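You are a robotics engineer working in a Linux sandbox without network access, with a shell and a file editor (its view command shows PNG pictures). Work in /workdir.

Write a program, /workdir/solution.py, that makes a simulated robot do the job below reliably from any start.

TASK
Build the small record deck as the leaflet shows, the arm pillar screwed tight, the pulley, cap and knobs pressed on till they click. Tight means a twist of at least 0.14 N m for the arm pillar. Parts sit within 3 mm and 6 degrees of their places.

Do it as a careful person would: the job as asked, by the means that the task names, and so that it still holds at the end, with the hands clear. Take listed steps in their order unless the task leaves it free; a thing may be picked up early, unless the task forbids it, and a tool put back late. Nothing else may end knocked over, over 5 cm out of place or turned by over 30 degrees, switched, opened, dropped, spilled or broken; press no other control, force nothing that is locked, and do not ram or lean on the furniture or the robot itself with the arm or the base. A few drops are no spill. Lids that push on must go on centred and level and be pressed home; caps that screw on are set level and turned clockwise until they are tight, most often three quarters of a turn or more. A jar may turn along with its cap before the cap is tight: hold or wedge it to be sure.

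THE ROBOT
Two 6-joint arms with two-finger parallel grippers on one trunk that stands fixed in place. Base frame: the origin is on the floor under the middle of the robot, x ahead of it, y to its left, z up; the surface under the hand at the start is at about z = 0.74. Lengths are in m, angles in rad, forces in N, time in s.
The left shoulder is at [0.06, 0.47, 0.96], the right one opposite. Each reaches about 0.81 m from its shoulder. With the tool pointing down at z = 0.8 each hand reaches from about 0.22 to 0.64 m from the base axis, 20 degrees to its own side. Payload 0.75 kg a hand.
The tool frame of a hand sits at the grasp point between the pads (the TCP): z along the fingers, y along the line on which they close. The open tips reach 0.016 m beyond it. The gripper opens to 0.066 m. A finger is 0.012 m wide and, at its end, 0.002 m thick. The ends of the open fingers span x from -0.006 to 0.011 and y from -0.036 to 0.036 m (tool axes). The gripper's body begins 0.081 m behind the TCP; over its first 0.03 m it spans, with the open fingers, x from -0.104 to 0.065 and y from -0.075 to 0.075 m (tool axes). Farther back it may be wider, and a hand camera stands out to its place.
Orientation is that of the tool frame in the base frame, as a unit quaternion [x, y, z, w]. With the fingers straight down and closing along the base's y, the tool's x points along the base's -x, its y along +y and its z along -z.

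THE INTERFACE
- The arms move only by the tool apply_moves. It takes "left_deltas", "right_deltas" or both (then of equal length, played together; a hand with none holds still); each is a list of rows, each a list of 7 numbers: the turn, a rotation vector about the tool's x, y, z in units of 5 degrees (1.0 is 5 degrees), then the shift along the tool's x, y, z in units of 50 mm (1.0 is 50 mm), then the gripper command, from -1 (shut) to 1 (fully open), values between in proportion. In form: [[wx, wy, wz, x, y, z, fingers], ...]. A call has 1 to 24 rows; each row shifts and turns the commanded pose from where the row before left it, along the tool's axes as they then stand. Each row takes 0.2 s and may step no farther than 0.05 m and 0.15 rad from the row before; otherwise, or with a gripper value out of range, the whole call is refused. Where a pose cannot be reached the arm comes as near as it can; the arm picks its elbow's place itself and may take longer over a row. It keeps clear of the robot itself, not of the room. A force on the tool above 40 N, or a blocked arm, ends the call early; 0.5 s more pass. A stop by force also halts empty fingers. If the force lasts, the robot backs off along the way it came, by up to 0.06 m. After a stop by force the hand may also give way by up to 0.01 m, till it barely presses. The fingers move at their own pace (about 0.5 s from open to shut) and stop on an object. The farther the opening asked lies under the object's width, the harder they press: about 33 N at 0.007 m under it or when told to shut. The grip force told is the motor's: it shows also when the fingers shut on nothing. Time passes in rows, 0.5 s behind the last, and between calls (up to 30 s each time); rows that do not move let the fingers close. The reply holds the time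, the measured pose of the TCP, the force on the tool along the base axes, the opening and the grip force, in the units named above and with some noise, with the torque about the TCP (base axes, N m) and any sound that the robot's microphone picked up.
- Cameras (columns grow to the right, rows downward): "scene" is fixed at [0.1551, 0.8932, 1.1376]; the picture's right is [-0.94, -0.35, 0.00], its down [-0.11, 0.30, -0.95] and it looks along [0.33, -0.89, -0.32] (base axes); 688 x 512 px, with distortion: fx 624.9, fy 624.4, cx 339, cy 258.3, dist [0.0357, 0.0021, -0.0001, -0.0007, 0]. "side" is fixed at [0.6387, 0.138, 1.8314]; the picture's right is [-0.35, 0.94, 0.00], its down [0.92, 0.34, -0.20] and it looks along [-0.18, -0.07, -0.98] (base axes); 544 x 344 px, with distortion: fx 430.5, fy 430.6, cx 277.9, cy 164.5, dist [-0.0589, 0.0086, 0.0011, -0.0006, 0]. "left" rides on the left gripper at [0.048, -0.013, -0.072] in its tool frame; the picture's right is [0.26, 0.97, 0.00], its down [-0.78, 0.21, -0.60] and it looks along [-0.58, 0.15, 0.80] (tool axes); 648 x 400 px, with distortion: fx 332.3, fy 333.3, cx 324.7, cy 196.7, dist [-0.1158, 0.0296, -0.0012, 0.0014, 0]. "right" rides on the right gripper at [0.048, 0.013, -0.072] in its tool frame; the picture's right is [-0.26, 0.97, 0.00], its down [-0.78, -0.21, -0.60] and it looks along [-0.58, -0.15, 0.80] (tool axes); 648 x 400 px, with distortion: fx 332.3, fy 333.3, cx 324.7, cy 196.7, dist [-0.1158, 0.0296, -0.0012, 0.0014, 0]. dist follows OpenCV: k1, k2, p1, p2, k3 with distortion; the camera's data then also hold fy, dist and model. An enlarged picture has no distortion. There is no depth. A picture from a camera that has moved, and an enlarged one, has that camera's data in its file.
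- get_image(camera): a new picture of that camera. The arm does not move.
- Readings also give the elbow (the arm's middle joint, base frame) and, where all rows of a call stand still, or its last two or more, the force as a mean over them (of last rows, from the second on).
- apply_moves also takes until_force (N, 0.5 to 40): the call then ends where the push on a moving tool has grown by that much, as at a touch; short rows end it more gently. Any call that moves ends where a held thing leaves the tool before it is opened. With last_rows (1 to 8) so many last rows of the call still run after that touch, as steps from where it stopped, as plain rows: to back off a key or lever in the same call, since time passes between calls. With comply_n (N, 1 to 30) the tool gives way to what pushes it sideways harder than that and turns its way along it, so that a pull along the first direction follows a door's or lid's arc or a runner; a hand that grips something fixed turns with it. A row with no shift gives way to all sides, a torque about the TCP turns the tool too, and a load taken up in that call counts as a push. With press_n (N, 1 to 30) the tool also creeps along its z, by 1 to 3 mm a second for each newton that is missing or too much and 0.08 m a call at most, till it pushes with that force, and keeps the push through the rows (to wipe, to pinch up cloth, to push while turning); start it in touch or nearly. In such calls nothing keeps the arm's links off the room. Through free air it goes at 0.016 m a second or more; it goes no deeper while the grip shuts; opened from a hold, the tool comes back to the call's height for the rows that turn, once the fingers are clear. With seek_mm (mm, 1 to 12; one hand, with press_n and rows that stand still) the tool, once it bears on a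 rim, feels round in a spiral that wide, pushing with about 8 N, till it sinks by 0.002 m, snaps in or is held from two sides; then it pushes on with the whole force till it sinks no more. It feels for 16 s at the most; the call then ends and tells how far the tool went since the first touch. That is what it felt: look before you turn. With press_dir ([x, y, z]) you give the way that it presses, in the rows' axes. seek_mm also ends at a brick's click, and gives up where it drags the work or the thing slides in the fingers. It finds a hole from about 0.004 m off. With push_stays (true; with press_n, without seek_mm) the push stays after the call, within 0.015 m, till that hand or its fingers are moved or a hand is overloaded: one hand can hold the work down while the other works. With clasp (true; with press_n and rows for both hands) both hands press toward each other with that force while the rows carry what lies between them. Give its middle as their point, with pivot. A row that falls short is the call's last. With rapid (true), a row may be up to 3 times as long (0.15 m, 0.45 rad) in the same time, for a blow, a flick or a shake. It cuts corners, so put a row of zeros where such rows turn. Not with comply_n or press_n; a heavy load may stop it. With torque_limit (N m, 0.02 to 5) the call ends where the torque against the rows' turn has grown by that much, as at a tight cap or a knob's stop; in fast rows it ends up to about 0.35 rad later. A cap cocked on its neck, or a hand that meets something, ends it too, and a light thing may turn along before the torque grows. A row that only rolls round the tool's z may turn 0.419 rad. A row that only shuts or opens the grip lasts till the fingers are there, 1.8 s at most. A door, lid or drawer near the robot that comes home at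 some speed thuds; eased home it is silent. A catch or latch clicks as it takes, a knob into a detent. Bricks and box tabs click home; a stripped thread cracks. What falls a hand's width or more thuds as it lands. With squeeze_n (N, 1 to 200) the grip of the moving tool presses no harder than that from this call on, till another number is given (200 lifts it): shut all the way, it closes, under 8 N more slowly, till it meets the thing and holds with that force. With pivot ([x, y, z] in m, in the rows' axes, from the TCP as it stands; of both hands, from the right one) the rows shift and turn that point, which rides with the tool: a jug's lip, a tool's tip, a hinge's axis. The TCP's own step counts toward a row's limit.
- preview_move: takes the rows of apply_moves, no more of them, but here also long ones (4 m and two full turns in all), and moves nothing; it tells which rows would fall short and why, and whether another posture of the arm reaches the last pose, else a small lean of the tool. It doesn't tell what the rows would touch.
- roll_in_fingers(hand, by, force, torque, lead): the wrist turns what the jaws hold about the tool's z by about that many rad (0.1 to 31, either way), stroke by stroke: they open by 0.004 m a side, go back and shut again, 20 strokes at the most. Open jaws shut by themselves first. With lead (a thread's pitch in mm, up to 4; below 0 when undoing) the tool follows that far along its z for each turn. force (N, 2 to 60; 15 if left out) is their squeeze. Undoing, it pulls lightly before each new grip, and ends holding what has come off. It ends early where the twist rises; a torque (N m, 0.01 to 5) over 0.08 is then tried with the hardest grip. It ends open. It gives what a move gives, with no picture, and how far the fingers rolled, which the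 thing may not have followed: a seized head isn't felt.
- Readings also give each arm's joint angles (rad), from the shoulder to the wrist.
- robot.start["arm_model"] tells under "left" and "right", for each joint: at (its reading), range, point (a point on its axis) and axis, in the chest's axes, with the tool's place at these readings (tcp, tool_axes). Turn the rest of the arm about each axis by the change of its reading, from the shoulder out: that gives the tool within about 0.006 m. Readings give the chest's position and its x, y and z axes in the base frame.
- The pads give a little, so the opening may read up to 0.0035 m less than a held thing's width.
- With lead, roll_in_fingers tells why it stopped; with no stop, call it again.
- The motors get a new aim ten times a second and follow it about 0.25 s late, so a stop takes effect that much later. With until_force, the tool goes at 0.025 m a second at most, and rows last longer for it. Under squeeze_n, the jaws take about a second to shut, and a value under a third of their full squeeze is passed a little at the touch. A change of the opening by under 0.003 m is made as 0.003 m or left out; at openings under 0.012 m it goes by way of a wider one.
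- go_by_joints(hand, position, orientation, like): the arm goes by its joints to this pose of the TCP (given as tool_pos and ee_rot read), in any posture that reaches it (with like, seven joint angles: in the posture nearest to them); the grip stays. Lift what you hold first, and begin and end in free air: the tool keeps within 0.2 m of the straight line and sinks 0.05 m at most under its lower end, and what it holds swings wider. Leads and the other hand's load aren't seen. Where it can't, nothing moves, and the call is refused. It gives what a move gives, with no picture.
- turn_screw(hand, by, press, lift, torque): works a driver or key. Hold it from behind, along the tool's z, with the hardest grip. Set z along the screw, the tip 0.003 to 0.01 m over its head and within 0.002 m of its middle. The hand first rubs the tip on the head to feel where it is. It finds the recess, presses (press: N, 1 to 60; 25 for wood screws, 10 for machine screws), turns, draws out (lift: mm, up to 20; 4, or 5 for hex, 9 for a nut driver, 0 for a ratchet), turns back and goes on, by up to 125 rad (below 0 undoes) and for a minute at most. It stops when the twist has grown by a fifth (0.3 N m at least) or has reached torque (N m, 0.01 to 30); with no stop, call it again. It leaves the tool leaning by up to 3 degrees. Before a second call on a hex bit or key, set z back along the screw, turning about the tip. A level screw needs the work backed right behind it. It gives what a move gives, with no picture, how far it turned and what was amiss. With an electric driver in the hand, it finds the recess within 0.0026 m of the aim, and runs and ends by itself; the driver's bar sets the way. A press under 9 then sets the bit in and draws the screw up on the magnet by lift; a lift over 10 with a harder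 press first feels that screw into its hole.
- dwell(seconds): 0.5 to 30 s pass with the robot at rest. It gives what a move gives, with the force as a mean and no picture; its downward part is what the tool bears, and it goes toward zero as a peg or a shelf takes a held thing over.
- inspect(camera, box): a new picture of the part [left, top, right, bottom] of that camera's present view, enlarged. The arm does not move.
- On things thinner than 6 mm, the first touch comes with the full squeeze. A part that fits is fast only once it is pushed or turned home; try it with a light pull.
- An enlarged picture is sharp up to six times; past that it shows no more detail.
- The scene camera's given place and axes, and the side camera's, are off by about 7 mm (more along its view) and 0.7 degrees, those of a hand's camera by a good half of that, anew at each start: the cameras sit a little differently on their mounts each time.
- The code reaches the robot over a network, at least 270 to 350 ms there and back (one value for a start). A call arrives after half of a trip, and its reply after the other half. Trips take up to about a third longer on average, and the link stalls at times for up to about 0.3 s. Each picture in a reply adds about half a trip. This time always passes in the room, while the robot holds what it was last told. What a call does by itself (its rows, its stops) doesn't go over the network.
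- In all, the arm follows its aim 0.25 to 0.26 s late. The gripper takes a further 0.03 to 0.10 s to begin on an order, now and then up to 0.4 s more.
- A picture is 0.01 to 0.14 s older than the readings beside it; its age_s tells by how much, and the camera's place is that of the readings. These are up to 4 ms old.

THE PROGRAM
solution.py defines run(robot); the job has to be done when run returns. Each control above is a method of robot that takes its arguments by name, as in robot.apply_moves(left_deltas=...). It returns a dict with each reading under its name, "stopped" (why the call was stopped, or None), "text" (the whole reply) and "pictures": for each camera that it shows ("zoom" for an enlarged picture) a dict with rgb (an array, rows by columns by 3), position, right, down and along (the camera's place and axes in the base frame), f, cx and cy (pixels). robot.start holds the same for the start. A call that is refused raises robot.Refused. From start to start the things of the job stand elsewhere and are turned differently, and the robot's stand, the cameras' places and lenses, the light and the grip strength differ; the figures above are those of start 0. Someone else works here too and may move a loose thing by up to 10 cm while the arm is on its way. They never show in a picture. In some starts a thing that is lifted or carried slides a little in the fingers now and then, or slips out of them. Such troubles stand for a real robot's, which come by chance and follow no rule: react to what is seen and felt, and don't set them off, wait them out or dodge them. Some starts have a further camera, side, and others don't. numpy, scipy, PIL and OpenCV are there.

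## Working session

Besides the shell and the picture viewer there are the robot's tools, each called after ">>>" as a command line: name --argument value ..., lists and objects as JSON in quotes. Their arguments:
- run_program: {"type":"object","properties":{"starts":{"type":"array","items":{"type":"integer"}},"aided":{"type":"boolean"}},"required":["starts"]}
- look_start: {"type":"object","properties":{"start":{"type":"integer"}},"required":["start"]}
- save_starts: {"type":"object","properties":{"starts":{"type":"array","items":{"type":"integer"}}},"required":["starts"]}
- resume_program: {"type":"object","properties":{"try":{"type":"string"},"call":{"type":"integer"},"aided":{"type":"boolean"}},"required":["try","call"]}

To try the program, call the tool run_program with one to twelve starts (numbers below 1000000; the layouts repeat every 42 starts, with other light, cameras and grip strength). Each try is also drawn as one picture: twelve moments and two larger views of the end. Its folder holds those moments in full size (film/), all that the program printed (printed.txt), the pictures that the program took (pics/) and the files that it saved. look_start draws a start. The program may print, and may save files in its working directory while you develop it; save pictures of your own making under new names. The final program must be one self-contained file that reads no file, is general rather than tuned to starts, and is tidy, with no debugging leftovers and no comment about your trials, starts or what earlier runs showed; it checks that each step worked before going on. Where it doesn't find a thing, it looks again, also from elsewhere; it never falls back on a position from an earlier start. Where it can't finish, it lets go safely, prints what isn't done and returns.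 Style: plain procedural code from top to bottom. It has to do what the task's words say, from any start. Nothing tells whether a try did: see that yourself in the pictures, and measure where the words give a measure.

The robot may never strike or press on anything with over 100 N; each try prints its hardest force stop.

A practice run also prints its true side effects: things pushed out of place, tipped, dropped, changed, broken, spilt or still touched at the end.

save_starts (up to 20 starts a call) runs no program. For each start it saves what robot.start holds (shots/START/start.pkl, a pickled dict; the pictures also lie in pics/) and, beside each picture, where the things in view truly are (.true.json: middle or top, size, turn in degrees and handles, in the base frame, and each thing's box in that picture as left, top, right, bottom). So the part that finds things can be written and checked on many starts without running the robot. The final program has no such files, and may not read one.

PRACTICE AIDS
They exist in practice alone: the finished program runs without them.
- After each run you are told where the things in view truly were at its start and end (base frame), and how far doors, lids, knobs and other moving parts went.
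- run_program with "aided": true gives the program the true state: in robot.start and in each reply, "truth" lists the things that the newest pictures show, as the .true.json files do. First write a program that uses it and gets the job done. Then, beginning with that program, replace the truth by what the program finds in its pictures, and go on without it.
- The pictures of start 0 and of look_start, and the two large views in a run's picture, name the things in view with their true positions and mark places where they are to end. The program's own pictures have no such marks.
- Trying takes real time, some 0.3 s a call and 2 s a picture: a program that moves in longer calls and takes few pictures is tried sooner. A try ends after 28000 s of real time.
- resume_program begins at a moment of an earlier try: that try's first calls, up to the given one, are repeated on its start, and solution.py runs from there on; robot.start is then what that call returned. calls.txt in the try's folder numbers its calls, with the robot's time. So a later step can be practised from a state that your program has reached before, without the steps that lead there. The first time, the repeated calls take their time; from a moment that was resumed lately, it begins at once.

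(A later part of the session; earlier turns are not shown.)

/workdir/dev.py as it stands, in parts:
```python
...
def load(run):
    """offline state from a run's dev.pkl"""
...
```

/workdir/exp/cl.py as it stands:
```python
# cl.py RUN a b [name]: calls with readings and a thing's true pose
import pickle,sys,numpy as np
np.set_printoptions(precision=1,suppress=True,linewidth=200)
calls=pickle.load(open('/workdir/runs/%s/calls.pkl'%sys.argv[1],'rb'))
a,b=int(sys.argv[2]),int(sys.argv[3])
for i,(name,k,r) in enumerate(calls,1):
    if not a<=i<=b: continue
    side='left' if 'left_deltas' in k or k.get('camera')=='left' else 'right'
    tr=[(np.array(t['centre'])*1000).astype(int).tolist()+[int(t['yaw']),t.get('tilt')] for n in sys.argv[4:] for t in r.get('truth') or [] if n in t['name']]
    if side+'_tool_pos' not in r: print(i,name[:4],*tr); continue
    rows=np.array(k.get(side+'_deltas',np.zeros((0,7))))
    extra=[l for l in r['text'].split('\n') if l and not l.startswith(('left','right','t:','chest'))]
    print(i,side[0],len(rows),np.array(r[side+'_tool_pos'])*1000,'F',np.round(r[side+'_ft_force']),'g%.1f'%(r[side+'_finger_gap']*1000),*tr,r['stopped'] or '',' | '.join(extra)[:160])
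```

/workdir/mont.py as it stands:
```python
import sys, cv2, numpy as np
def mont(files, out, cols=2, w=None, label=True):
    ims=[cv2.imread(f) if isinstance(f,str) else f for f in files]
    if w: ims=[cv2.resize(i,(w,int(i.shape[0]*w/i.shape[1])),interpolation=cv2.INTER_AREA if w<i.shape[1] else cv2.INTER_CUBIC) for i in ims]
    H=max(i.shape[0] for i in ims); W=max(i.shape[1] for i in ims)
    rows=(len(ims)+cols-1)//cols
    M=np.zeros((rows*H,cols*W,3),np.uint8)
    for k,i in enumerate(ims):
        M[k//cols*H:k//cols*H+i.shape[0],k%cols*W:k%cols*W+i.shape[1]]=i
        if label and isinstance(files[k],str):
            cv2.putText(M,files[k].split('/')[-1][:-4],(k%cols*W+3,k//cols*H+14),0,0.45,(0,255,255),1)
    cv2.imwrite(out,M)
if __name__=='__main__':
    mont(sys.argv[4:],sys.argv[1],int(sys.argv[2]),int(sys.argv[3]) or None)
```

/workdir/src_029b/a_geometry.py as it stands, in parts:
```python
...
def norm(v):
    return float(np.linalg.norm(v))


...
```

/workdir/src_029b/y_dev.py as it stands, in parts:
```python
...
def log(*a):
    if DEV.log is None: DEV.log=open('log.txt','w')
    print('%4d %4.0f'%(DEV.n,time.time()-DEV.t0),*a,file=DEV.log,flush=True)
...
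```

```bash
cd /workdir && cat src/h_parts.py src/i_planning.py; cat exp/lv.py
```

```text
# ---------------------------------------------------------------- the parts, their places and the ways to hold them
# A grip is (middle, closing axis, width) in the part's frame. A grasp is a tool pose in that frame. A stance is a way
# in which the part can lie on level ground.

UPRIGHT, INVERTED, LYING, SIDEWAYS = np.eye(3), rot(EX * np.pi), rot(EX * np.pi / 2), rot(EY * np.pi / 2)
GRASP_TILTS = np.array([0, 10, 18, 25, 32, 38, 42, 45, 48, 54, 65, 78, 90]) * DEG
PAD_POINTS = np.array([(3, 0, 4), (3.3, 0, 8), (3.6, 0, 11)]) * MM
FINGER_ROOM = 12 * MM
PEDESTAL = cylinder(20, -12, 0, "green")  # The tone arm waits on a stand as wide as its hub; the fingers must stay above it.


def grasps_of(solids, grips):
    grasps = []
    tilts = np.unique(wrap(np.r_[GRASP_TILTS, -GRASP_TILTS, np.pi - GRASP_TILTS, np.pi + GRASP_TILTS]).round(6))
    for middle, closing, width in grips:
        points = hand_points(width * MM + FINGER_ROOM / 2)[0]
        first = -EY if abs(closing[2]) > 0.5 else -EZ
        for tilt in tilts if closing[2] == 0 else [0]:
            along = rot(closing * tilt) @ first
            R = np.c_[np.cross(closing, along), closing, along]
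            for shallow, pad in enumerate(PAD_POINTS):
                T = frame(np.array(middle) * MM - R @ pad, R)
                if not hidden(solids, carry(T, points), T[:3, 3] - 5 * along, -0.7 * MM).any():
                    grasps.append((T, width * MM, 0.06 * shallow ** 1.5))
    poses, widths, costs = (np.array(column) for column in zip(*grasps))
    return SimpleNamespace(poses=poses, widths=widths, costs=costs)


def make_part(name, label, colour, seat, depth, grips, stances, turns=36, two_faced=False, base=None, way=-EZ, mouth=(0, 0, 0),
              fastening=None):
    """`seat` is the part's final pose in the frame of its base (a part's name, or else the plinth). It gets there by
    sliding `depth` millimetres along `way`, `mouth` first. It looks the same after any of `turns` equal turns."""
    shape = SHAPES[name]
    middle = (shape.corners.min(0) + shape.corners.max(0)) / 2
    symmetries = [frame(R=rot(EZ * 2 * np.pi * n / turns)) for n in range(turns)]
    if two_faced:
        symmetries += [T @ frame(2 * middle, INVERTED) for T in symmetries]
    grasps = grasps_of(shape.solids + (PEDESTAL.solids if name == "arm" else []), grips)
    return SimpleNamespace(
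        name=name, label=label, colour=colour, core=max(shape.solids, key=lambda solid: np.ptp(solid.corners, axis=0).prod()),
        shape=shape, middle=middle, skin=skin(shape, (8 if name == "platter" else 5) * MM), seat=seat, depth=depth * MM,
        radius=np.linalg.norm(shape.corners - middle, axis=1).max(), grasps=grasps, stances=stances,
        symmetries=np.array(symmetries), round=turns > 4, two_faced=two_faced, base=base, way=way, mouth=np.array(mouth) * MM,
        fastening=fastening, stands=name not in ("spindle", "rest"), level=way[2] == 0,
        pose=None, mounted=False, fastened=False, done=False, last_seen=None, not_at=[], places=None, move=None,
        mishaps=np.zeros((2, len(grasps.poses))), clicks=0, efforts=0, doubts=0, vain_searches=0, looked_ahead=False)


def seat_at(place, height=0, R=None):
    return frame((np.array(place) + EZ * height) * MM, R)


def round_grips(height, width, length):
    return [((0, 0, height), EY, width)] + [((0, 0, length / 2), way, length) for way in (EZ, -EZ)]


def both_ways(middle, closing, width):
    return [(middle, closing, width), (middle, -closing, width)]


def list_parts():
    """The parts in the leaflet's order."""
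    any_way = (UPRIGHT, INVERTED, LYING)
    box_ways = (UPRIGHT, SIDEWAYS, SIDEWAYS.T, INVERTED, LYING, LYING.T)
    hub_grips = [grip for turn in (-22, 0, 22) for grip in both_ways((0, 0, 11), rot(EZ * turn * DEG) @ EX, 22)]
    return [
        make_part("pulley", "motor pulley", "brass", seat_at(MOTOR_SHAFT, 1.5), 9.5, round_grips(9, 14, 15), any_way,
                  fastening="click"),
        make_part("idler", "idler wheel", "red", seat_at(IDLER_POST, 3.2), 13, round_grips(7.5, 40, 12), (UPRIGHT, LYING),
                  two_faced=True),
        make_part("spindle", "spindle", "metal", seat_at(BEARING, -22), 22, [((0, 0, 34), EY, 28)], (LYING, UPRIGHT)),
        make_part("platter", "platter", "cork", seat_at(BEARING, 4), 26, [((0, 0, 30), EY, 37)], (UPRIGHT,), mouth=(0, 0, 16)),
        make_part("rest", "arm rest", "cream", seat_at(SOCKET, -13), 13,
                  [((0, aside, 31), EX, 18) for aside in (0, -3, 3)] + [((0, 0, 31), EY, 12)], (LYING, SIDEWAYS, UPRIGHT), turns=2),
        make_part("pillar", "arm pillar", "black", seat_at(STUD, 0.2), 13.8, [((0, 0, 14), EY, 26)], (UPRIGHT, LYING),
                  fastening="screw"),
        make_part("arm", "tone arm", "metal", seat_at(STUD, 24.2), 25, hub_grips, (UPRIGHT,), turns=1),
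        make_part("cap", "pivot cap", "orange", seat_at((0, 0, 16)), 9, round_grips(8, 19, 14), any_way, base="arm",
                  fastening="click"),
        make_part("headshell", "headshell", "black", seat_at((0, -115.5, -6.8)), 13, both_ways((0, -3, 14), EX, 16), box_ways,
                  turns=1, base="arm", way=EY, mouth=(0, 15, 14)),
        make_part("counterweight", "counterweight", "metal", seat_at((0, 25.5, 8), R=LYING.T), 23.5,
                  [((0, 0, 0), EY, 24), ((0, 0, 0), EZ, 18)], (LYING, UPRIGHT), two_faced=True, base="arm", way=-EY,
                  mouth=(0, 0, -9)),
        *[make_part("knob", label, "cream", seat_at(shaft, 2), 10, round_grips(9, 22, 16), any_way, fastening="click")
          for label, shaft in zip(("speed knob", "volume knob"), KNOB_SHAFTS)],
        make_part("weight", "record weight", "brass", seat_at((0, 0, 34)), 10, round_grips(9, 40, 16), any_way, base="platter")]


def part_named(name):
    return next(part for part in S.parts if part.name == name)


def base_pose(part):
    return plinth_pose() if part.base is None else pose_of(part_named(part.base))


def run_in(part):
    """The straight move that takes the part from clear of its seat into it."""
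    return base_pose(part)[:3, :3] @ part.way * (part.depth + 0.008)


def resting(part, R, place):
    """The part's pose when it lies turned like this with its middle over a place on the ground."""
    return frame(place - np.r_[(R @ part.middle)[:2], (part.shape.corners @ R[2]).min()], R)


def headings(part, stance, count):
    """The stance turned about the vertical, as far as that makes a difference."""
    return [stance] if part.round and abs(stance[2, 2]) > 0.9 else [
        rot(EZ * 2 * np.pi * n / count) @ stance for n in range(count)]


# ---------------------------------------------------------------- planning
# A part goes to its seat in one grasp, or by way of put-downs that let it change hands or be turned over.

BACK_OFF, LIFT = 0.035, 0.04
FAIR_COST = 1.2


def list_liberties():
    """Ways of bending a grasp in a tight place, the mildest first: (cost, change of the tool's pose, finger room)."""
    pad = frame(PAD_POINTS[1])
    turns = [(0, np.zeros(3))] + [(angle / 12, axis * angle * side * DEG) for side in (-1, 1)
                                  for axis, angle in ((EX, 10), (EZ, 14), (EX, 18), (EX, 26))]
    return sorted([(cost + 0.2 * abs(aside) + 0.2 * back + 0.05 * (12 - room),
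                    frame((aside * MM, 0, -back * MM)) @ pad @ frame(R=rot(turn)) @ inv(pad), room * MM)
                   for cost, turn in turns for aside in (0, -2.5, 2.5) for back in (0, 2.5) for room in (12, 6)],
                  key=lambda liberty: liberty[0])


LIBERTIES = list_liberties()


def reach_margin(arm, T):
    q = joints_for(arm, T) - S.calibration[arm.state][:6]
    return np.minimum(q - JOINT_LOW, JOINT_HIGH - q).min(-1)


def moved(poses, shifts):
    poses = poses.copy()
    poses[..., :3, 3] += shifts
    return poses


def tool_costs(arm, tools, gap, ground, approach):
    """What speaks against each of these tool poses, which the held part reaches by the move `approach`."""
    costs, live = np.full(len(tools), np.inf), np.flatnonzero(tools[:, 2, 2] < -0.35)
    stages = np.array([tools[live], moved(tools[live], -BACK_OFF * tools[live, :3, 2]), moved(tools[live], -approach)])
    margin = np.minimum(reach_margin(arm, stages).min(0), reach_margin(arm, moved(stages[2], EZ * 0.01)))
    points, maps = hand_points(gap)
    good = margin > 0
    for every in (12, 1):
        good[good] = clearance(ground, stages[:, good], points[::every], maps[::every]).min(0) > 0.3 * MM
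    free = clearance(ground, stages[:, good], points, maps + 1).min(0)
    costs[live[good]] = (0.25 * (1 + stages[0, good, 2, 2]) + 4 * np.clip(0.25 - margin[good], 0, None) ** 2
                         + np.interp(free, np.array([-20, -2, 0, 3]) * MM, (1.0, 0.6, 0.2, 0))
                         + 0.02 * np.abs(joints_for(arm, stages[0, good])[:, 5]))
    return costs


def grasp_costs(part, grasps, pose, ground, approach=-EZ * LIFT, liberty=LIBERTIES[0]):
    """For each arm and grasp: the least cost of holding the part at this pose, and the tool pose that has it."""
    tools = pose @ part.symmetries @ (grasps.poses @ liberty[1])[:, None]
    costs = np.zeros((len(S.arms),) + tools.shape[:2])
    for n, arm in enumerate(S.arms):
        for width in set(grasps.widths):
            alike = tools[grasps.widths == width]
            costs[n, grasps.widths == width] = tool_costs(
                arm, alike.reshape(-1, 4, 4), width + liberty[2], ground, approach).reshape(alike.shape[:2])
    return costs.min(2) + liberty[0], tools[np.arange(len(tools)), costs.argmin(2)]


def seat_costs(part, grasps, ground):
    """The costs of holding the part at its seat; a hand that lies nearly flat can't guide it straight down."""
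    costs, tools = grasp_costs(part, grasps, base_pose(part) @ part.seat, ground, run_in(part))
    return 2 * costs + np.interp(-tools[..., 2, 2], (0.45, 0.55), (0 if part.level else 1.3, 0)), tools


def free_spots(part, ground):
    """Level places with room for the part, first those that both arms reach best."""
    spots = []
    for height in (S.board[2, 3], plinth_pose()[2, 3]):
        room = cv2.distanceTransform((np.abs(ground[EXACT] - height) < 0.7 * MM).astype(np.uint8), cv2.DIST_L2, 5) * MM
        grid = np.argwhere(room[::8, ::8] > min(part.radius, 0.04) + 0.008) * 8
        spots.append(np.c_[grid * MM + MAP_CORNER, np.full(len(grid), height), np.minimum(room[tuple(grid.T)], 0.07)])
    spots, chosen = np.vstack(spots), []
    if not len(spots):
        raise Setback("there is no room to put it down")
    distances = np.array([np.linalg.norm(spots[:, :2] - arm.shoulder[:2], axis=1) for arm in S.arms])
    for unease in [distances.max(0)] * 4 + [np.abs(own - 0.5) for own in distances] * 2:
        unease = unease - 1.5 * spots[:, 3]
        for spot in chosen:
            unease = unease + (np.linalg.norm(spots[:, :3] - spot, axis=1) < 0.05)
        chosen.append(spots[unease.argmin(), :3])
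    return chosen


def stop_overs(part, ground):
    """The poses in which the part may be set down, each with the cost of getting from there to the seat, and that
    cost for each arm and grasp with the part in the hand."""
    places = []
    for spot in free_spots(part, ground):
        for stance in part.stances:
            for R in headings(part, stance, 12) if stance is not UPRIGHT or part.stands else []:
                pose = resting(part, R, spot)
                if clearance(ground, pose, part.skin, ROOMY) > -5 * MM:
                    places.append(SimpleNamespace(pose=pose, risk=1.3 if part.round and abs(R[2, 2]) < 0.5 else 1.0,
                                                  costs=grasp_costs(part, part.grasps, pose, ground)[0]))
    ahead = seat_costs(part, part.grasps, ground)[0]
    for _ in range(4):
        for place in places:
            place.ahead = place.risk + (place.costs + ahead + part.grasps.costs).min()
            ahead = np.minimum(ahead, place.costs + place.ahead)
    return places, ahead


def plan_pick(part, to_seat=True):
    """The arm, tool pose and grasp with which the best way to the seat begins, or else just the easiest;
    None if there is no way."""
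    ground, pose, best = ground_map(bodies([part])), pose_of(part), None
    ahead, places = (seat_costs(part, part.grasps, ground)[0], None) if to_seat else (0 * part.mishaps, [])
    if not np.isfinite(ahead).any():
        return None
    for liberty in LIBERTIES:
        start, tools = grasp_costs(part, part.grasps, pose, ground, run_in(part) if part.mounted else -EZ * LIFT, liberty)
        start = start + part.grasps.costs + part.mishaps
        if places is None and (start + ahead).min() > FAIR_COST:
            places, ahead = stop_overs(part, ground)
        n, grasp = np.unravel_index((start + ahead).argmin(), ahead.shape)
        if (start + ahead)[n, grasp] < (best.cost if best else np.inf):
            held = inv(tools[n, grasp] @ inv(liberty[1])) @ pose
            best = SimpleNamespace(arm=S.arms[n], tool=tools[n, grasp], grasp=grasp, part_in_hand=held, width=part.grasps.widths[grasp],
                                   room=liberty[2], cost=(start + ahead)[n, grasp], own_cost=start[n, grasp], places=places)
        if best and best.own_cost < liberty[0] + 0.6:
            break
    return best


def plan_place(arm, places):
    """Where the held part goes next: the tool's pose, and whether that is at the part's seat. None if nowhere."""
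    part, n, ground = arm.held, S.arms.index(arm), ground_map(bodies())
    grasps = SimpleNamespace(poses=inv(arm.grasp)[None], widths=np.array([arm.gap]))
    costs, tools = seat_costs(part, grasps, ground)
    options = [(costs[n, 0], tools[n, 0], True)]
    if costs[n, 0] > FAIR_COST:
        for place in places or stop_overs(part, ground)[0]:
            costs, tools = grasp_costs(part, grasps, place.pose, ground)
            options.append((costs[n, 0] + min(place.ahead, 20), tools[n, 0], False))
    cost, tool, final = min(options, key=lambda option: option[0])
    return (tool, final) if np.isfinite(cost) else None
# lv.py RUN...: level insertions: where (side, up; mm from the reckoned place) each try stalled or went in
import re,glob,pickle,os,sys,numpy as np
from scipy.spatial.transform import Rotation as Ro
DEPTH=dict(headshell=13,counterweight=23.5)
for run in sys.argv[1:]:
    if not os.path.exists(run+'/calls.pkl'): continue
    calls=pickle.load(open(run+'/calls.pkl','rb')); groups=[]; cur=None
    for l in open(run+'/log.txt'):
        m=re.match(r'\s*(\d+)\s+\d+ #\d+ (\w+) (\w+)\s+(.*)',l)
        if not m: continue
        if m[2]=='slide' and m[3] in DEPTH:
            if cur is None: cur=[]; groups.append((m[3],cur))
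            cur.append((int(m[1]),np.array(m[4].strip('[]\n ').split(),float)))
        elif m[2]!='close': cur=None
    for name,g in groups:
        D=DEPTH[name]; c=calls[g[0][0]-1]; side='left' if 'left_deltas' in c[1] else 'right'
        yaw=[t['yaw'] for cc in calls[:g[0][0]] for t in cc[2].get('truth') or [] if 'tone' in t['name']][-1]
        way=Ro.from_euler('z',yaw,degrees=True).apply([0,1,0])*(1 if name=='headshell' else -1)
        R=Ro.from_quat(c[2][side+'_ee_rot']).as_matrix(); ray=R@np.array([-0.045,0.013 if side=='left' else -0.013,0.082]); ray/=np.linalg.norm(ray)
        sd=np.cross(way,[0,0,1]); k=0; out=[]; inn=False
        for i,(n,v) in enumerate(g):
            off=np.zeros(3) if k==0 else Ro.from_rotvec(way*np.radians([0,180,60,240,120,300][(k-1)%6])).apply([0,0,1.5])
            p=off-v[2:5]
            if D-v[1]>4 and not inn: inn=True; out.append('IN(%.1f,%.1f)<-(%.1f,%.1f)'%(p@sd,p[2],*prev))
            if not inn and v[1]-v[0]>3.5: out.append('%.0f(%.1f,%.1f)'%(D-v[1],p@sd,p[2])); k+=1
            prev=(p@sd,p[2])
        out_=np.array(c[2][side+'_tool_pos'])-[0.06,0.47 if side=='left' else -0.47,0]; out_[2]=0; out_/=np.linalg.norm(out_)
        print(run[5:].replace('start',''),name[:4],side[0],'rad %.1f ray(%.1f,%.1f,%.1f)'%(way@out_,ray@way,ray@sd,ray[2]),' '.join(out))
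```

```bash
cd /workdir && cat > exp/ln.py <<'E'
# ln.py runs/...: leans on level parts: hand drift (along, side, up), tone arm tilt, part's true offset along the arm, plinth shift
import re,pickle,os,sys,numpy as np
np.set_printoptions(precision=1,suppress=True,linewidth=200)
for run in sys.argv[1:]:
    if not os.path.exists(run+'/calls.pkl'): continue
    calls=pickle.load(open(run+'/calls.pkl','rb')); groups=[]; cur=None
    for l in open(run+'/log.txt'):
        m=re.match(r'\s*(\d+)\s+\d+ #\d+ (\w+) (\w+)\s+(.*)',l)
        if not m: continue
        if m[2]=='lean' and m[3] in('headshell','counterweight'):
            if cur is None: cur=[]; groups.append((m[3],cur))
            cur.append((int(m[1]),np.array(m[4].strip('[]\n ').split(),float)))
        else: cur=None
    def tr(n,name):
        for c in calls[:n][::-1]:
            for t in c[2].get('truth') or []:
                if name in t['name']: return t
    for name,g in groups:
        n0=g[0][0]-1; side='left' if 'left_deltas' in calls[n0][1] else 'right'
        p0=np.array(calls[n0-1][2][side+'_tool_pos']); out=[]
        for n in [n0]+[x[0] for x in g]+[g[-1][0]+1]:
            r=calls[n-1][2]; a=tr(n,'tone'); h=tr(n,name); y=np.radians(a['yaw']); w=np.array([-np.sin(y),np.cos(y),0])*(1 if name=='headshell' else -1)
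            d=(np.array(r[side+'_tool_pos'])-p0)*1000; rel=(np.array(h['centre'])-a['centre'])*1000
            out.append('(%.0f %.0f %.1f|%.0f z%d t%s)'%(d@w,d@np.cross(w,[0,0,1]),d[2],-rel@w-(78 if name=='headshell' else 62),h['centre'][2]*1000%100,a.get('tilt')))
        print(run[5:].replace('start',''),name[:4],side[0],n0,*out)
E
python3 exp/ln.py runs/02[5-9]_* runs/031_*
```

```text
028_13 coun r 1068 (0 0 0.0|13 z19 t1) (2 -1 -0.4|11 z19 t0) (3 -2 -1.0|9 z18 t0) (4 -2 -0.6|9 z19 t0)
029_13 coun l 1334 (0 0 0.0|15 z17 t0) (2 1 0.7|14 z18 t1) (5 3 1.9|11 z18 t0) (6 3 2.0|10 z19 t0) (6 3 2.0|10 z19 t0) (12 7 2.8|0 z19 t0) (24 14 2.9|1 z19 t0) (23 14 2.8|1 z19 t0)
031_25 head l 923 (0 0 0.0|11 z14 t1) (1 1 -2.0|11 z12 t1) (1 1 -2.5|10 z12 t2) (1 1 -2.6|10 z12 t2) (1 -0 -2.7|10 z12 t2)
031_28 head l 1183 (0 0 0.0|8 z13 t1) (0 -1 0.3|8 z13 t1) (1 -1 0.4|7 z13 t2) (3 -1 0.9|7 z13 t2) (8 0 1.3|7 z14 t2) (8 0 1.4|7 z14 t2)
031_28 head l 1206 (0 0 0.0|6 z13 t0) (2 -1 2.2|7 z16 t1) (2 -2 3.4|6 z17 t1) (12 1 5.3|6 z18 t2) (12 1 6.5|5 z20 t2)
```

```bash
cd /workdir && grep -n -A7 '"arm":\|"headshell":' src/b_shapes.py | head -40; ./py exp/cl.py 031_start28 1176 1192 headshell "tone arm" plinth | cut -c1-200; ./py exp/cl.py 031_start28 1339 1349 headshell "tone arm" plinth | cut -c1-200; cd runs/031_start28/n; python3 /workdir/mont.py /workdir/tmp/a.png 3 500 825*.jpg 882*.jpg 887*.jpg 890*.jpg 927*.jpg 1004*.jpg
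```

```text
136:    "arm": shape_of(cylinder(11, 0, 16, "metal"), ring(4.2, 16),
137-                    cylinder(4, -100, -10, "metal", at=(0, 0, 8), axis=EY),
138-                    polyhedron([(x * half, y, 8 + z * half) for y, half in ((-100, 2.5), (-112.8, 2.5), (-114, 1.3))
139-                                for x in (-1, 1) for z in (-1, 1)], "metal"),
140-                    cylinder(5.5, 10, 16.5, "metal", at=(0, 0, 8), axis=EY),
141-                    cylinder(4, 16.5, 40, "metal", (0, 1), (0, 0, 8), EY)),
142-    "cap": shape_of(cylinder(9.5, 0, 14, "orange", (0, 1.5)), *ends(5, 14, "orange")),
143:    "headshell": shape_of(block((-8, -15, 7), (8, 15, 21), "black"), block((-6, -14, 0), (6, 10, 7), "red"),
144-                          outline([(-2.7, 15, 11.3), (2.7, 15, 11.3), (2.7, 15, 16.7), (-2.7, 15, 16.7)], EY)),
145-    "counterweight": shape_of(cylinder(12, -9, 9, "metal"), ring(5.3, 9), ring(5.3, -9, -1)),
146-    "weight": shape_of(cylinder(20, 0, 16, "brass", (0, 2)), *ends(5, 16, "brass")),
147-    "knob": shape_of(cylinder(11, 0, 16, "cream", (0, 1.5)), *ends(4, 16, "cream")),
148-}
149-
150-# The board's frame: the middle of its top, with the plinth's axes as both are laid out.
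1176 l 2 [417.8 183.6 828.6] F [ 5. -5. -1.] g15.1 [418, 184, 816, 172, 4] [402, 90, 818, 171, 0] [508, 93, 776, 171, 0]  
1177 l 2 [416.8 184.6 826.3] F [ 6. -4. -1.] g15.1 [417, 185, 814, 172, 4] [402, 90, 818, 171, 0] [508, 93, 776, 171, 0]  
1178 l 2 [415.5 183.1 825.3] F [ 4. -3. -1.] g15.1 [416, 183, 813, 172, 5] [402, 90, 818, 171, 0] [508, 93, 776, 171, 0]  
1179 l 2 [415.5 181.5 825.2] F [ 4. -3.  0.] g15.1 [416, 181, 813, 172, 5] [402, 90, 818, 171, 0] [508, 93, 776, 171, 0]  
1180 l 2 [414.6 180.5 825. ] F [-4.  4. -0.] g15.1 [415, 180, 813, 172, 5] [402, 90, 818, 171, 0] [508, 93, 776, 171, 0]  
1181 l 2 [414.9 180.2 825.2] F [-2.  3.  0.] g15.1 [416, 180, 813, 172, 5] [402, 90, 818, 171, 0] [508, 93, 776, 171, 0]  
1182 l 2 [414.1 177.6 825.2] F [-2.  3.  1.] g15.1 [415, 177, 813, 172, 5] [401, 90, 818, 171, 0] [508, 93, 776, 171, 0]  
1183 l 2 [414.8 175.1 824.6] F [-5.  9.  5.] g15.1 [416, 175, 813, 173, 5] [402, 90, 818, 171, 1] [508, 93, 776, 171, 0]  
1184 l 3 [415.8 174.7 824.9] F [4. 5. 1.] g15.1 [417, 175, 813, 172, 6] [402, 90, 818, 170, 1] [508, 93, 776, 171, 0]  
1185 l 3 [416.  174.3 825. ] F [ 1. 10. -1.] g15.1 [417, 174, 813, 172, 6] [402, 90, 818, 170, 2] [508, 93, 776, 171, 0]  
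1186 l 3 [415.2 172.  825.5] F [ 0. 12. -2.] g15.1 [416, 172, 813, 172, 6] [402, 88, 818, 170, 2] [507, 92, 776, 172, 0]  
1187 l 3 [413.  166.9 825.9] F [ 3.  8. -2.] g15.1 [414, 167, 814, 172, 5] [401, 83, 818, 171, 2] [506, 89, 776, 173, 0]  
1188 l 3 [413.1 166.8 826. ] F [ 2. -1. -0.] g15.1 [414, 167, 814, 172, 5] [401, 83, 818, 171, 2] [506, 89, 776, 173, 0]  
1189 l 2 [413.2 166.5 825.9] F [ 2. -2.  0.] g28.1 [409, 167, 813, 172, 5] [399, 84, 818, 174, 0] [506, 89, 776, 173, 0]  
1190 l 9 [409.8 170.5 859.2] F [ 1. -1. -3.] g28.1 [409, 167, 813, 172, 5] [399, 84, 818, 174, 0] [506, 89, 776, 173, 0]  
1191 l 14 [382.1 204.1 865.8] F [ 5. -4. -2.] g66.0 [409, 167, 813, 172, 5] [399, 84, 818, 174, 0] [506, 89, 776, 173, 0]  
1192 get_ [409, 167, 813, 172, 5] [399, 84, 818, 174, 0] [506, 89, 776, 173, 0]
1339 l 2 [404.3 166.5 825.3] F [-3.  3. -1.] g15.1 [404, 168, 814, 175, 2] [397, 72, 818, 175, 0] [502, 83, 776, 176, 0]  
1340 l 2 [404.7 165.1 825.5] F [ 0. -0. -0.] g15.1 [405, 166, 814, 175, 2] [397, 72, 818, 175, 0] [502, 83, 776, 176, 0]  
1341 l 2 [404.  163.  825.2] F [ 4. -3.  0.] g15.1 [404, 164, 814, 175, 3] [397, 72, 818, 175, 0] [502, 83, 776, 176, 0]  
1342 l 2 [403.5 161.4 825.1] F [ 4. -2.  0.] g15.1 [403, 162, 813, 175, 3] [396, 73, 818, 176, 0] [502, 83, 776, 176, 0]  
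1343 l 2 [402.8 159.6 824.6] F [ 2. -1.  2.] g15.1 [403, 161, 813, 175, 3] [396, 72, 818, 176, 1] [502, 83, 776, 176, 0]  
1344 l 2 [401.5 153.9 823.7] F [-5.  7.  2.] g15.1 [402, 155, 812, 175, 3] [396, 73, 819, 176, 2] [502, 83, 776, 176, 0]  
1345 l 2 [400.6 149.5 824.1] F [-6.  7.  2.] g15.1 [401, 150, 813, 175, 3] [396, 73, 819, 177, 2] [502, 83, 776, 176, 0]  
1346 l 3 [400.8 149.4 824.1] F [-1.  2.  0.] g15.1 [401, 150, 813, 175, 3] [396, 73, 819, 176, 2] [502, 83, 776, 176, 0]  
1347 l 2 [400.9 149.3 824.3] F [-1.  1. -0.] g28.1 [401, 151, 814, 176, 2] [396, 73, 818, 176, 0] [502, 83, 776, 176, 0]  
1348 l 9 [399.5 150.1 861.1] F [-1.  0. -4.] g28.1 [401, 151, 814, 176, 2] [396, 73, 818, 176, 0] [502, 83, 776, 176, 0]  
1349 l 13 [378.5 190.6 869.8] F [ 4. -5. -1.] g66.0 [401, 151, 814, 176, 2] [396, 73, 818, 176, 0] [502, 83, 776, 176, 0]  
```

View /workdir/tmp/a.png

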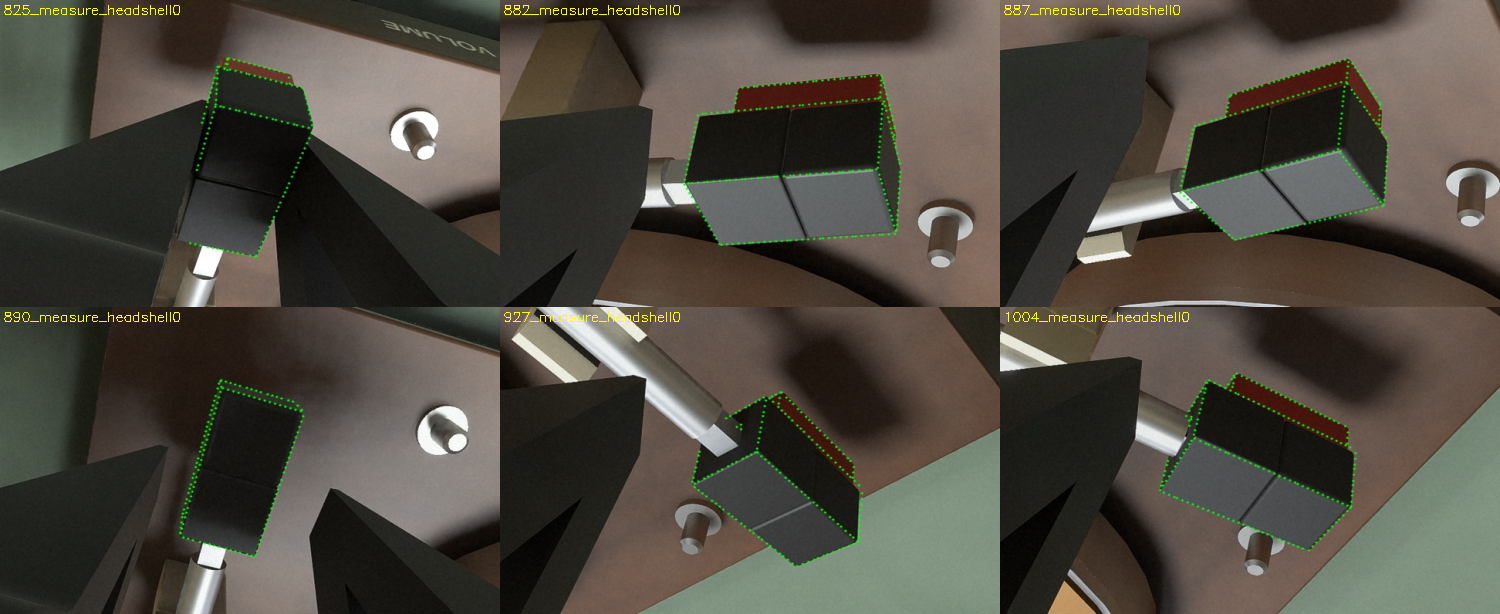

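```bash
cd /workdir && ./py exp/cl.py 031_start28 1128 1146 headshell | cut -c1-130; ./py exp/cl.py 031_start28 1311 1322 headshell | cut -c1-130; cat > exp/hs.py <<'E'
# hs.py runs/...: per headshell/counterweight try: true tilt after grip, at first slide, yaw difference to the tone arm; measured corrections; slides needed
import re,pickle,os,sys,numpy as np
for run in sys.argv[2:]:
    if not os.path.exists(run+'/calls.pkl'): continue
    calls=pickle.load(open(run+'/calls.pkl','rb')); name=sys.argv[1]
    def tr(n,name):
        for c in calls[:n][::-1]:
            for t in c[2].get('truth') or []:
                if name in t['name']: return t
    cur=None
    def flush():
        if cur and cur['n']: print(run[5:].replace('start',''),cur['plan'],'tilt grip',cur['t0'],'lift',cur['t1'],'slide',cur['t2'],'dyaw',cur['dy'],'corr',cur['c'],'retries',cur['r'],'end',cur['e'])
    for l in open(run+'/log.txt'):
        m=re.match(r'\s*(\d+)\s+\d+ #\d+ (\w+) (\w+)\s+(.*)',l)
        if not m or m[3]!=name: continue
        n=int(m[1])
        if m[2]=='plan': flush(); cur=dict(plan=m[4][2:12].split(',')[0][0]+re.findall(r'\d+',m[4])[0],n=0,t0=None,t1=None,t2=None,dy=None,c=[],r=0,e=None)
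        elif not cur: continue
        elif m[2]=='closed' and cur['t0'] is None: cur['t0']=tr(n,name).get('tilt'); cur['t1']=tr(n+2,name).get('tilt')
        elif m[2]=='measure' and cur['t0'] is not None and not cur['n']: cur['c'].append(round(float(np.linalg.norm(np.array(m[4].split('[')[1].strip('] \n').split(),float)[3:])),1))
        elif m[2]=='slide':
            if not cur['n']: cur['t2']=tr(n-1,name).get('tilt'); cur['dy']=tr(n-1,name)['yaw']-tr(n-1,'tone')['yaw']
            cur['n']+=1; cur['e']=float(m[4].strip('[] \n').split()[1])
        elif m[2]=='retry': cur['r']+=1
    flush()
E
python3 exp/hs.py headshell runs/02[5-9]_* runs/031_*
```

```text
1128 l 3 [344.  -15.1 798.3] F [ 1. -1.  2.] g27.8 [343, -14, 760, 150, 0]  
1129 insp [343, -14, 760, 150, 0]
1130 l 6 [340.7 -11.1 781.8] F [  6. -10.  -2.] g27.8 [343, -14, 760, 150, 0]  
1131 l 2 [344.2 -13.  786.1] F [-2.  3. -1.] g27.8 [343, -14, 760, 150, 0]  
1132 l 6 [342.7 -13.8 771.5] F [ 2. -3.  2.] g27.8 [343, -14, 760, 150, 0]  
1133 l 2 [342.5 -13.8 771.2] F [ 1. -3.  8.] g15.1 [342, -14, 760, 150, 0]  
1134 l 6 [342.7 -14.8 782.3] F [ 3. -4. -3.] g15.1 [343, -15, 772, 150, 0]  
1135 l 7 [342.7 -13.1 794.5] F [-1.  2. -2.] g15.1 [343, -13, 784, 150, 0]  
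1136 insp [343, -13, 784, 150, 0]
1137 l 22 [415.7 192.5 837.8] F [ 1. -2.  1.] g15.1 [415, 193, 825, 171, 1]  
1138 insp [415, 193, 825, 171, 1]
1139 get_ [415, 193, 825, 171, 1]
1140 l 6 [416.2 190.6 825.7] F [-5.  3.  0.] g15.1 [416, 191, 813, 170, 2]  
1141 get_ [416, 191, 814, 170, 2]
1142 l 2 [415.6 186.6 825.9] F [-5.  5.  1.] g15.1 [415, 187, 814, 170, 2]  
1143 l 2 [415.9 184.1 826.3] F [-6.  5.  0.] g15.1 [416, 184, 814, 170, 2]  
1144 l 2 [415.7 183.1 826.6] F [-5.  4.  0.] g15.1 [415, 183, 815, 170, 2]  
1145 l 2 [415.1 181.6 827. ] F [-7.  5.  0.] g15.1 [415, 182, 815, 171, 2]  
1146 l 2 [416.2 181.2 826.3] F [-5.  9.  1.] g15.1 [416, 181, 814, 171, 2]  
1311 l 2 [343.1 -43.1 770.5] F [  8. -13.  -2.] g28.1 [343, -41, 760, -147, 0]  
1312 l 2 [342.8 -43.2 770.6] F [  6. -10.  -0.] g15.1 [342, -42, 761, -147, 0]  
1313 l 6 [342.4 -43.2 779. ] F [ 0. -1. -3.] g15.1 [341, -42, 769, -147, 0]  
1314 l 7 [342.2 -42.6 793.2] F [ 2. -6. -2.] g15.1 [341, -41, 783, -147, 0]  
1315 insp [341, -41, 783, -147, 0]
1316 l 23 [402.2 173.1 835.6] F [ 1. -1.  1.] g15.1 [402, 174, 824, 175, 2]  
1317 insp [402, 174, 824, 175, 2]
1318 get_ [401, 175, 824, 175, 2]
1319 l 6 [403.9 173.  827.9] F [-5.  4.  1.] g15.1 [404, 174, 816, 175, 2]  
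1320 get_ [404, 174, 816, 175, 2]
1321 l 2 [404.6 167.1 826.4] F [-6.  6. -0.] g15.1 [404, 168, 815, 175, 2]  
1322 l 2 [403.8 164.4 826.7] F [-6.  4. -0.] g15.1 [403, 166, 815, 175, 2]  
025_1 l24 tilt grip 0 lift 1 slide 1 dyaw -1.0 corr [0.5, 0.5, 0.1, 0.4, 0.2, 0.4] retries 0 end 0.52
025_11 l24 tilt grip 0 lift 1 slide 0 dyaw 0.0 corr [0.2, 0.7, 0.1, 0.2, 0.3, 0.3] retries 0 end -1.86
025_12 l19 tilt grip 0 lift 0 slide 6 dyaw -1.0 corr [4.0, 4.9, 0.5, 2.3, 0.2, 1.0] retries 0 end 10.67
025_12 l19 tilt grip 0 lift 0 slide 2 dyaw 0.0 corr [0.4, 0.5, 0.2, 0.3, 0.6, 1.0] retries 0 end -1.5
025_5 r3 tilt grip 0 lift 1 slide 1 dyaw 0.0 corr [0.6, 0.9, 0.4, 0.4, 0.1, 0.3] retries 0 end -1.69
025_6 r2 tilt grip 0 lift 1 slide 2 dyaw 0.0 corr [1.6, 1.7, 0.8, 1.0, 0.7, 0.7] retries 0 end -1.92
025_9 r11 tilt grip 0 lift 2 slide 1 dyaw 1.0 corr [1.5, 1.6, 0.7, 0.7, 0.3, 0.4] retries 0 end -0.81
026_12 l2 tilt grip 0 lift 1 slide 1 dyaw 0.0 corr [1.0, 1.1, 0.7, 0.6, 0.1, 0.3] retries 0 end -0.83
026_3 r2 tilt grip 0 lift 1 slide 2 dyaw 0.0 corr [0.9, 2.1, 0.5, 2.2, 0.3, 1.6] retries 0 end -1.15
026_7 r41 tilt grip 0 lift 0 slide 1 dyaw 0.0 corr [2.6, 10.3, 2.7, 2.9, 0.3, 4.7] retries 0 end -0.58
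028_10 r19 tilt grip 0 lift 1 slide 1 dyaw 0.0 corr [0.9, 1.1, 0.7, 0.9, 0.4, 0.8] retries 0 end -1.52
028_13 r23 tilt grip 0 lift 0 slide 1 dyaw 0.0 corr [0.7, 4.2, 0.2, 0.6, 0.2, 2.2] retries 0 end -0.96
028_14 r1 tilt grip 0 lift 1 slide 2 dyaw 1.0 corr [0.7, 0.9, 0.3, 0.3, 0.6, 0.9] retries 0 end -1.35
028_15 r9 tilt grip 0 lift 0 slide 2 dyaw 0.0 corr [2.2, 3.5, 0.8, 3.7, 0.2, 3.0] retries 1 end 0.12
028_16 r2 tilt grip 0 lift 1 slide 2 dyaw 1.0 corr [0.5, 0.4, 1.2, 1.3, 1.1, 0.9] retries 0 end -1.3
028_18 r1 tilt grip 0 lift 0 slide 1 dyaw 0.0 corr [2.4, 2.5, 3.1, 3.2, 0.7, 1.0] retries 0 end -1.29
028_19 r1 tilt grip 0 lift 0 slide 1 dyaw 1.0 corr [1.2, 1.2, 1.8, 1.9, 0.7, 0.9] retries 0 end -1.05
029_10 r18 tilt grip 0 lift 0 slide 1 dyaw 0.0 corr [0.9, 2.0, 0.5, 1.7, 0.2, 1.5] retries 0 end -0.21
029_13 r25 tilt grip 0 lift 0 slide 1 dyaw 0.0 corr [0.2, 0.2, 0.3, 2.8, 0.3, 2.6] retries 0 end -0.89
029_20 r2 tilt grip 0 lift 1 slide 2 dyaw 1.0 corr [1.7, 1.9, 2.2, 2.6, 1.2, 0.7] retries 0 end -1.82
029_21 r1 tilt grip 0 lift 1 slide 2 dyaw -2.0 corr [1.4, 1.5, 1.5, 1.9, 0.7, 0.9] retries 7 end 12.13
029_21 r19 tilt grip 0 lift 0 slide 1 dyaw 0.0 corr [0.6, 0.7, 0.4, 0.3, 0.2, 0.4] retries 0 end -2.42
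029_22 r41 tilt grip 1 lift 1 slide 1 dyaw 0.0 corr [0.5, 0.9, 0.8, 1.1, 0.3, 0.8] retries 0 end -2.21
029_23 r2 tilt grip 0 lift 1 slide 1 dyaw -1.0 corr [0.9, 1.3, 1.5, 1.7, 0.5, 0.7] retries 0 end -1.26
029_24 r9 tilt grip 0 lift 0 slide 1 dyaw 0.0 corr [0.6, 0.7, 0.2, 0.2, 0.4, 0.6] retries 0 end 0.34
031_25 l31 tilt grip 0 lift 1 slide 2 dyaw -1.0 corr [0.5, 1.3, 0.4, 1.5, 0.1, 0.3] retries 7 end 8.91
031_25 l24 tilt grip 0 lift 1 slide 1 dyaw 0.0 corr [0.7, 1.5, 0.6, 0.8, 0.1, 0.2] retries 0 end 0.1
031_26 r9 tilt grip 0 lift 0 slide 0 dyaw 0.0 corr [1.1, 1.3, 0.6, 0.7, 0.3, 0.4] retries 0 end -0.04
031_27 l37 tilt grip 1 lift 1 slide 1 dyaw -1.0 corr [0.8, 0.9, 0.8, 1.3, 0.2, 0.7] retries 0 end 0.63
031_28 l2 tilt grip 0 lift 0 slide 2 dyaw -1.0 corr [3.0, 3.7, 3.4, 3.8, 0.8, 0.7] retries 4 end 6.04
031_28 l1 tilt grip 0 lift 0 slide 2 dyaw 0.0 corr [0.7, 1.1, 0.6, 1.4, 0.5, 0.9] retries 2 end -1.35
031_29 r2 tilt grip 0 lift 1 slide 1 dyaw 0.0 corr [2.9, 3.1, 3.0, 3.5, 0.5, 0.8] retries 0 end -1.71
031_30 l33 tilt grip 0 lift 0 slide 2 dyaw 1.0 corr [0.5, 0.6, 0.6, 0.7, 0.2, 0.6] retries 0 end 0.87
031_31 r2 tilt grip 0 lift 1 slide 0 dyaw 0.0 corr [1.0, 1.1, 1.2, 1.5, 0.3, 0.4] retries 0 end -0.57
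```

```bash
cd /workdir && python3 exp/lv.py runs/028_* runs/029_* runs/031_* | cut -c1-220; cd runs/031_start28/n; python3 /workdir/mont.py /workdir/tmp/a.png 2 750 830*.jpg 832*.jpg 970*.jpg 972*.jpg
```

```text
028_10 head r rad 0.7 ray(0.7,0.2,-0.7) IN(-0.9,0.1)<-(1.9,-0.4)
028_10 coun l rad 0.5 ray(0.6,-0.5,-0.6) IN(0.5,-0.5)<-(0.3,-0.4)
028_13 head r rad 0.7 ray(-0.0,-0.2,-1.0) IN(0.7,-0.6)<-(1.0,-0.3)
028_13 coun r rad -0.8 ray(-0.2,-0.3,-0.9) IN(0.1,-0.6)<-(0.1,-0.4)
028_14 head r rad 0.6 ray(0.5,0.1,-0.9) IN(0.7,-0.9)<-(0.9,-1.1)
028_14 coun r rad -0.8 ray(-0.5,0.5,-0.7) IN(-0.7,-1.0)<-(-0.3,-0.6)
028_15 head r rad 0.7 ray(0.3,0.1,-0.9) 2(-0.1,-0.3)
028_15 head r rad 0.7 ray(0.3,0.1,-0.9) IN(3.2,-1.1)<-(1.6,0.2)
028_15 coun r rad -0.8 ray(-0.6,-0.0,-0.8) IN(-0.4,-0.1)<-(-0.1,-0.7)
028_16 head r rad 0.6 ray(0.5,0.1,-0.8) IN(0.8,-1.3)<-(0.7,-1.3)
028_16 coun r rad -0.8 ray(-0.7,0.2,-0.7) IN(1.4,-1.6)<-(1.3,-1.5)
028_18 head r rad 0.7 ray(0.5,0.2,-0.8) IN(-0.7,-0.4)<-(-0.2,-0.6)
028_18 coun r rad -0.8 ray(-0.6,-0.0,-0.8) IN(1.1,-0.5)<-(1.2,-0.8)
028_19 head r rad 0.8 ray(0.5,0.1,-0.9) IN(2.0,-1.8)<-(1.7,-1.3)
028_19 coun r rad -0.9 ray(-0.6,0.0,-0.8) IN(-0.4,0.4)<-(0.3,-0.1)
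029_10 head r rad 0.7 ray(-0.2,-0.2,-1.0) IN(-0.5,-2.1)<-(-0.3,-1.4)
029_10 coun l rad 0.5 ray(0.6,-0.5,-0.6) IN(-0.4,-0.5)<-(-0.3,-0.3)
029_13 head r rad 0.6 ray(-0.0,-0.2,-1.0) IN(0.0,1.0)<-(0.1,-0.5)
029_13 coun r rad -0.8 ray(-0.2,-0.3,-0.9) IN(0.5,-0.1)<-(0.2,-0.3)
029_20 head r rad 0.7 ray(0.5,0.1,-0.8) IN(1.7,-2.1)<-(1.5,-1.8)
029_20 coun r rad -0.8 ray(-0.5,0.2,-0.9) IN(-0.0,0.3)<-(0.1,0.5)
029_21 head r rad 0.8 ray(0.4,0.1,-0.9) 1(-0.0,-0.4)
029_21 head r rad 0.8 ray(0.5,0.1,-0.9) 1(-0.1,-1.9)
029_21 head r rad 0.8 ray(0.5,0.1,-0.9) 1(-0.1,-1.3)
029_21 head r rad 0.8 ray(0.5,0.1,-0.9) 1(-0.8,-2.6)
029_21 head r rad 0.8 ray(0.5,0.1,-0.9) 1(-0.8,-2.4)
029_21 head r rad 0.8 ray(0.5,0.1,-0.9) 1(-0.3,-2.8)
029_21 head r rad 0.8 ray(0.5,0.1,-0.9) 1(-0.9,-1.5)
029_21 head r rad 0.8 ray(0.7,0.1,-0.7) IN(-0.5,0.6)<-(0.0,0.1)
029_21 coun r rad -0.9 ray(-0.4,-0.1,-0.9) IN(-0.2,0.9)<-(0.5,0.1)
029_22 head r rad 0.6 ray(0.9,0.2,-0.3) IN(-1.3,-0.7)<-(-0.6,-1.8)
029_22 coun l rad 0.6 ray(0.9,-0.2,-0.5) IN(1.5,-0.1)<-(0.4,-0.0)
029_23 head r rad 0.6 ray(-0.5,-0.1,-0.9) IN(-0.6,-0.8)<-(-0.2,-0.2)
029_23 coun r rad -0.8 ray(0.1,-0.2,-1.0) IN(0.3,0.2)<-(-0.1,0.0)
029_24 head r rad -0.7 ray(-0.6,-0.1,-0.8) IN(-1.1,-0.6)<-(-1.3,1.3)
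029_24 coun r rad 0.5 ray(0.4,0.1,-0.9) 3(1.3,-0.9)
029_24 coun r rad 0.5 ray(0.4,0.1,-0.9) IN(-1.9,-1.0)<-(-1.0,-0.6)
031_25 head l rad -0.9 ray(-0.9,0.1,-0.5) -1(-0.2,1.4)
031_25 head l rad -0.9 ray(-0.9,0.1,-0.5) -1(-0.8,1.2)
031_25 head l rad -0.9 ray(-0.9,0.1,-0.5) -1(1.6,3.0)
031_25 head l rad -0.9 ray(-0.8,0.1,-0.5) -1(2.1,0.3)
031_25 head l rad -0.9 ray(-0.8,0.2,-0.5) -1(1.4,-0.8)
031_25 head l rad -0.9 ray(-0.8,0.2,-0.5) 4(-2.1,0.1)
031_25 head l rad -0.9 ray(-0.8,0.2,-0.5) IN(3.6,1.1)<-(2.8,0.8)
031_25 head l rad -0.9 ray(-0.8,0.1,-0.6) IN(-0.3,0.4)<-(-0.5,0.3)
031_25 coun r rad 0.4 ray(-0.1,-0.7,-0.7) IN(-0.1,-0.7)<-(0.6,-0.3)
031_26 head r rad -0.6 ray(-0.7,-0.1,-0.7) IN(-1.6,1.7)<-(-1.4,0.4)
031_26 coun r rad 0.3 ray(0.5,0.1,-0.9) IN(-0.4,0.3)<-(-0.0,0.3)
031_27 head l rad -0.6 ray(-0.9,0.1,-0.4) IN(0.3,0.5)<-(0.9,-1.2)
031_27 coun r rad 0.7 ray(0.5,0.0,-0.9) IN(0.7,-0.5)<-(0.7,-0.4)
031_28 head l rad 0.5 ray(0.5,-0.1,-0.8) 1(-0.9,-0.7)
031_28 head l rad 0.5 ray(0.5,-0.1,-0.8) 1(-0.1,-0.5)
031_28 head l rad 0.5 ray(0.5,-0.1,-0.8) 2(-0.6,-1.1)
031_28 head l rad 0.5 ray(0.5,-0.2,-0.8) 1(-1.2,-0.1)
031_28 head l rad 0.5 ray(0.5,-0.2,-0.8) IN(1.0,-0.5)<-(0.6,-0.6)
031_28 head l rad 0.6 ray(0.5,-0.1,-0.9) 1(-0.8,-0.7)
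031_28 head l rad 0.6 ray(0.5,-0.1,-0.9) 1(-0.9,0.1)
031_28 head l rad 0.6 ray(0.5,-0.1,-0.9) IN(0.5,-0.5)<-(0.0,-0.0)
031_28 coun r rad 0.9 ray(0.5,0.3,-0.8) IN(0.0,0.3)<-(0.0,0.0)
031_29 head r rad 0.7 ray(0.5,0.2,-0.9) IN(2.3,1.0)<-(1.7,0.6)
031_29 coun r rad -0.8 ray(-0.6,0.1,-0.8) IN(0.1,0.6)<-(0.1,0.3)
031_30 head l rad -0.8 ray(-0.8,0.2,-0.5) IN(-1.9,0.2)<-(-0.9,1.4)
031_30 coun r rad 0.4 ray(0.5,-0.1,-0.8) 2(-1.4,-1.1)
031_30 coun r rad 0.4 ray(0.5,-0.1,-0.8) IN(0.7,-0.1)<-(0.5,-0.3)
031_31 head r rad -0.8 ray(-0.4,-0.1,-0.9) IN(-0.7,-2.2)<-(-1.1,0.3)
031_31 coun r rad 0.6 ray(0.6,0.1,-0.8) IN(-0.4,-0.5)<-(-0.3,0.3)
```

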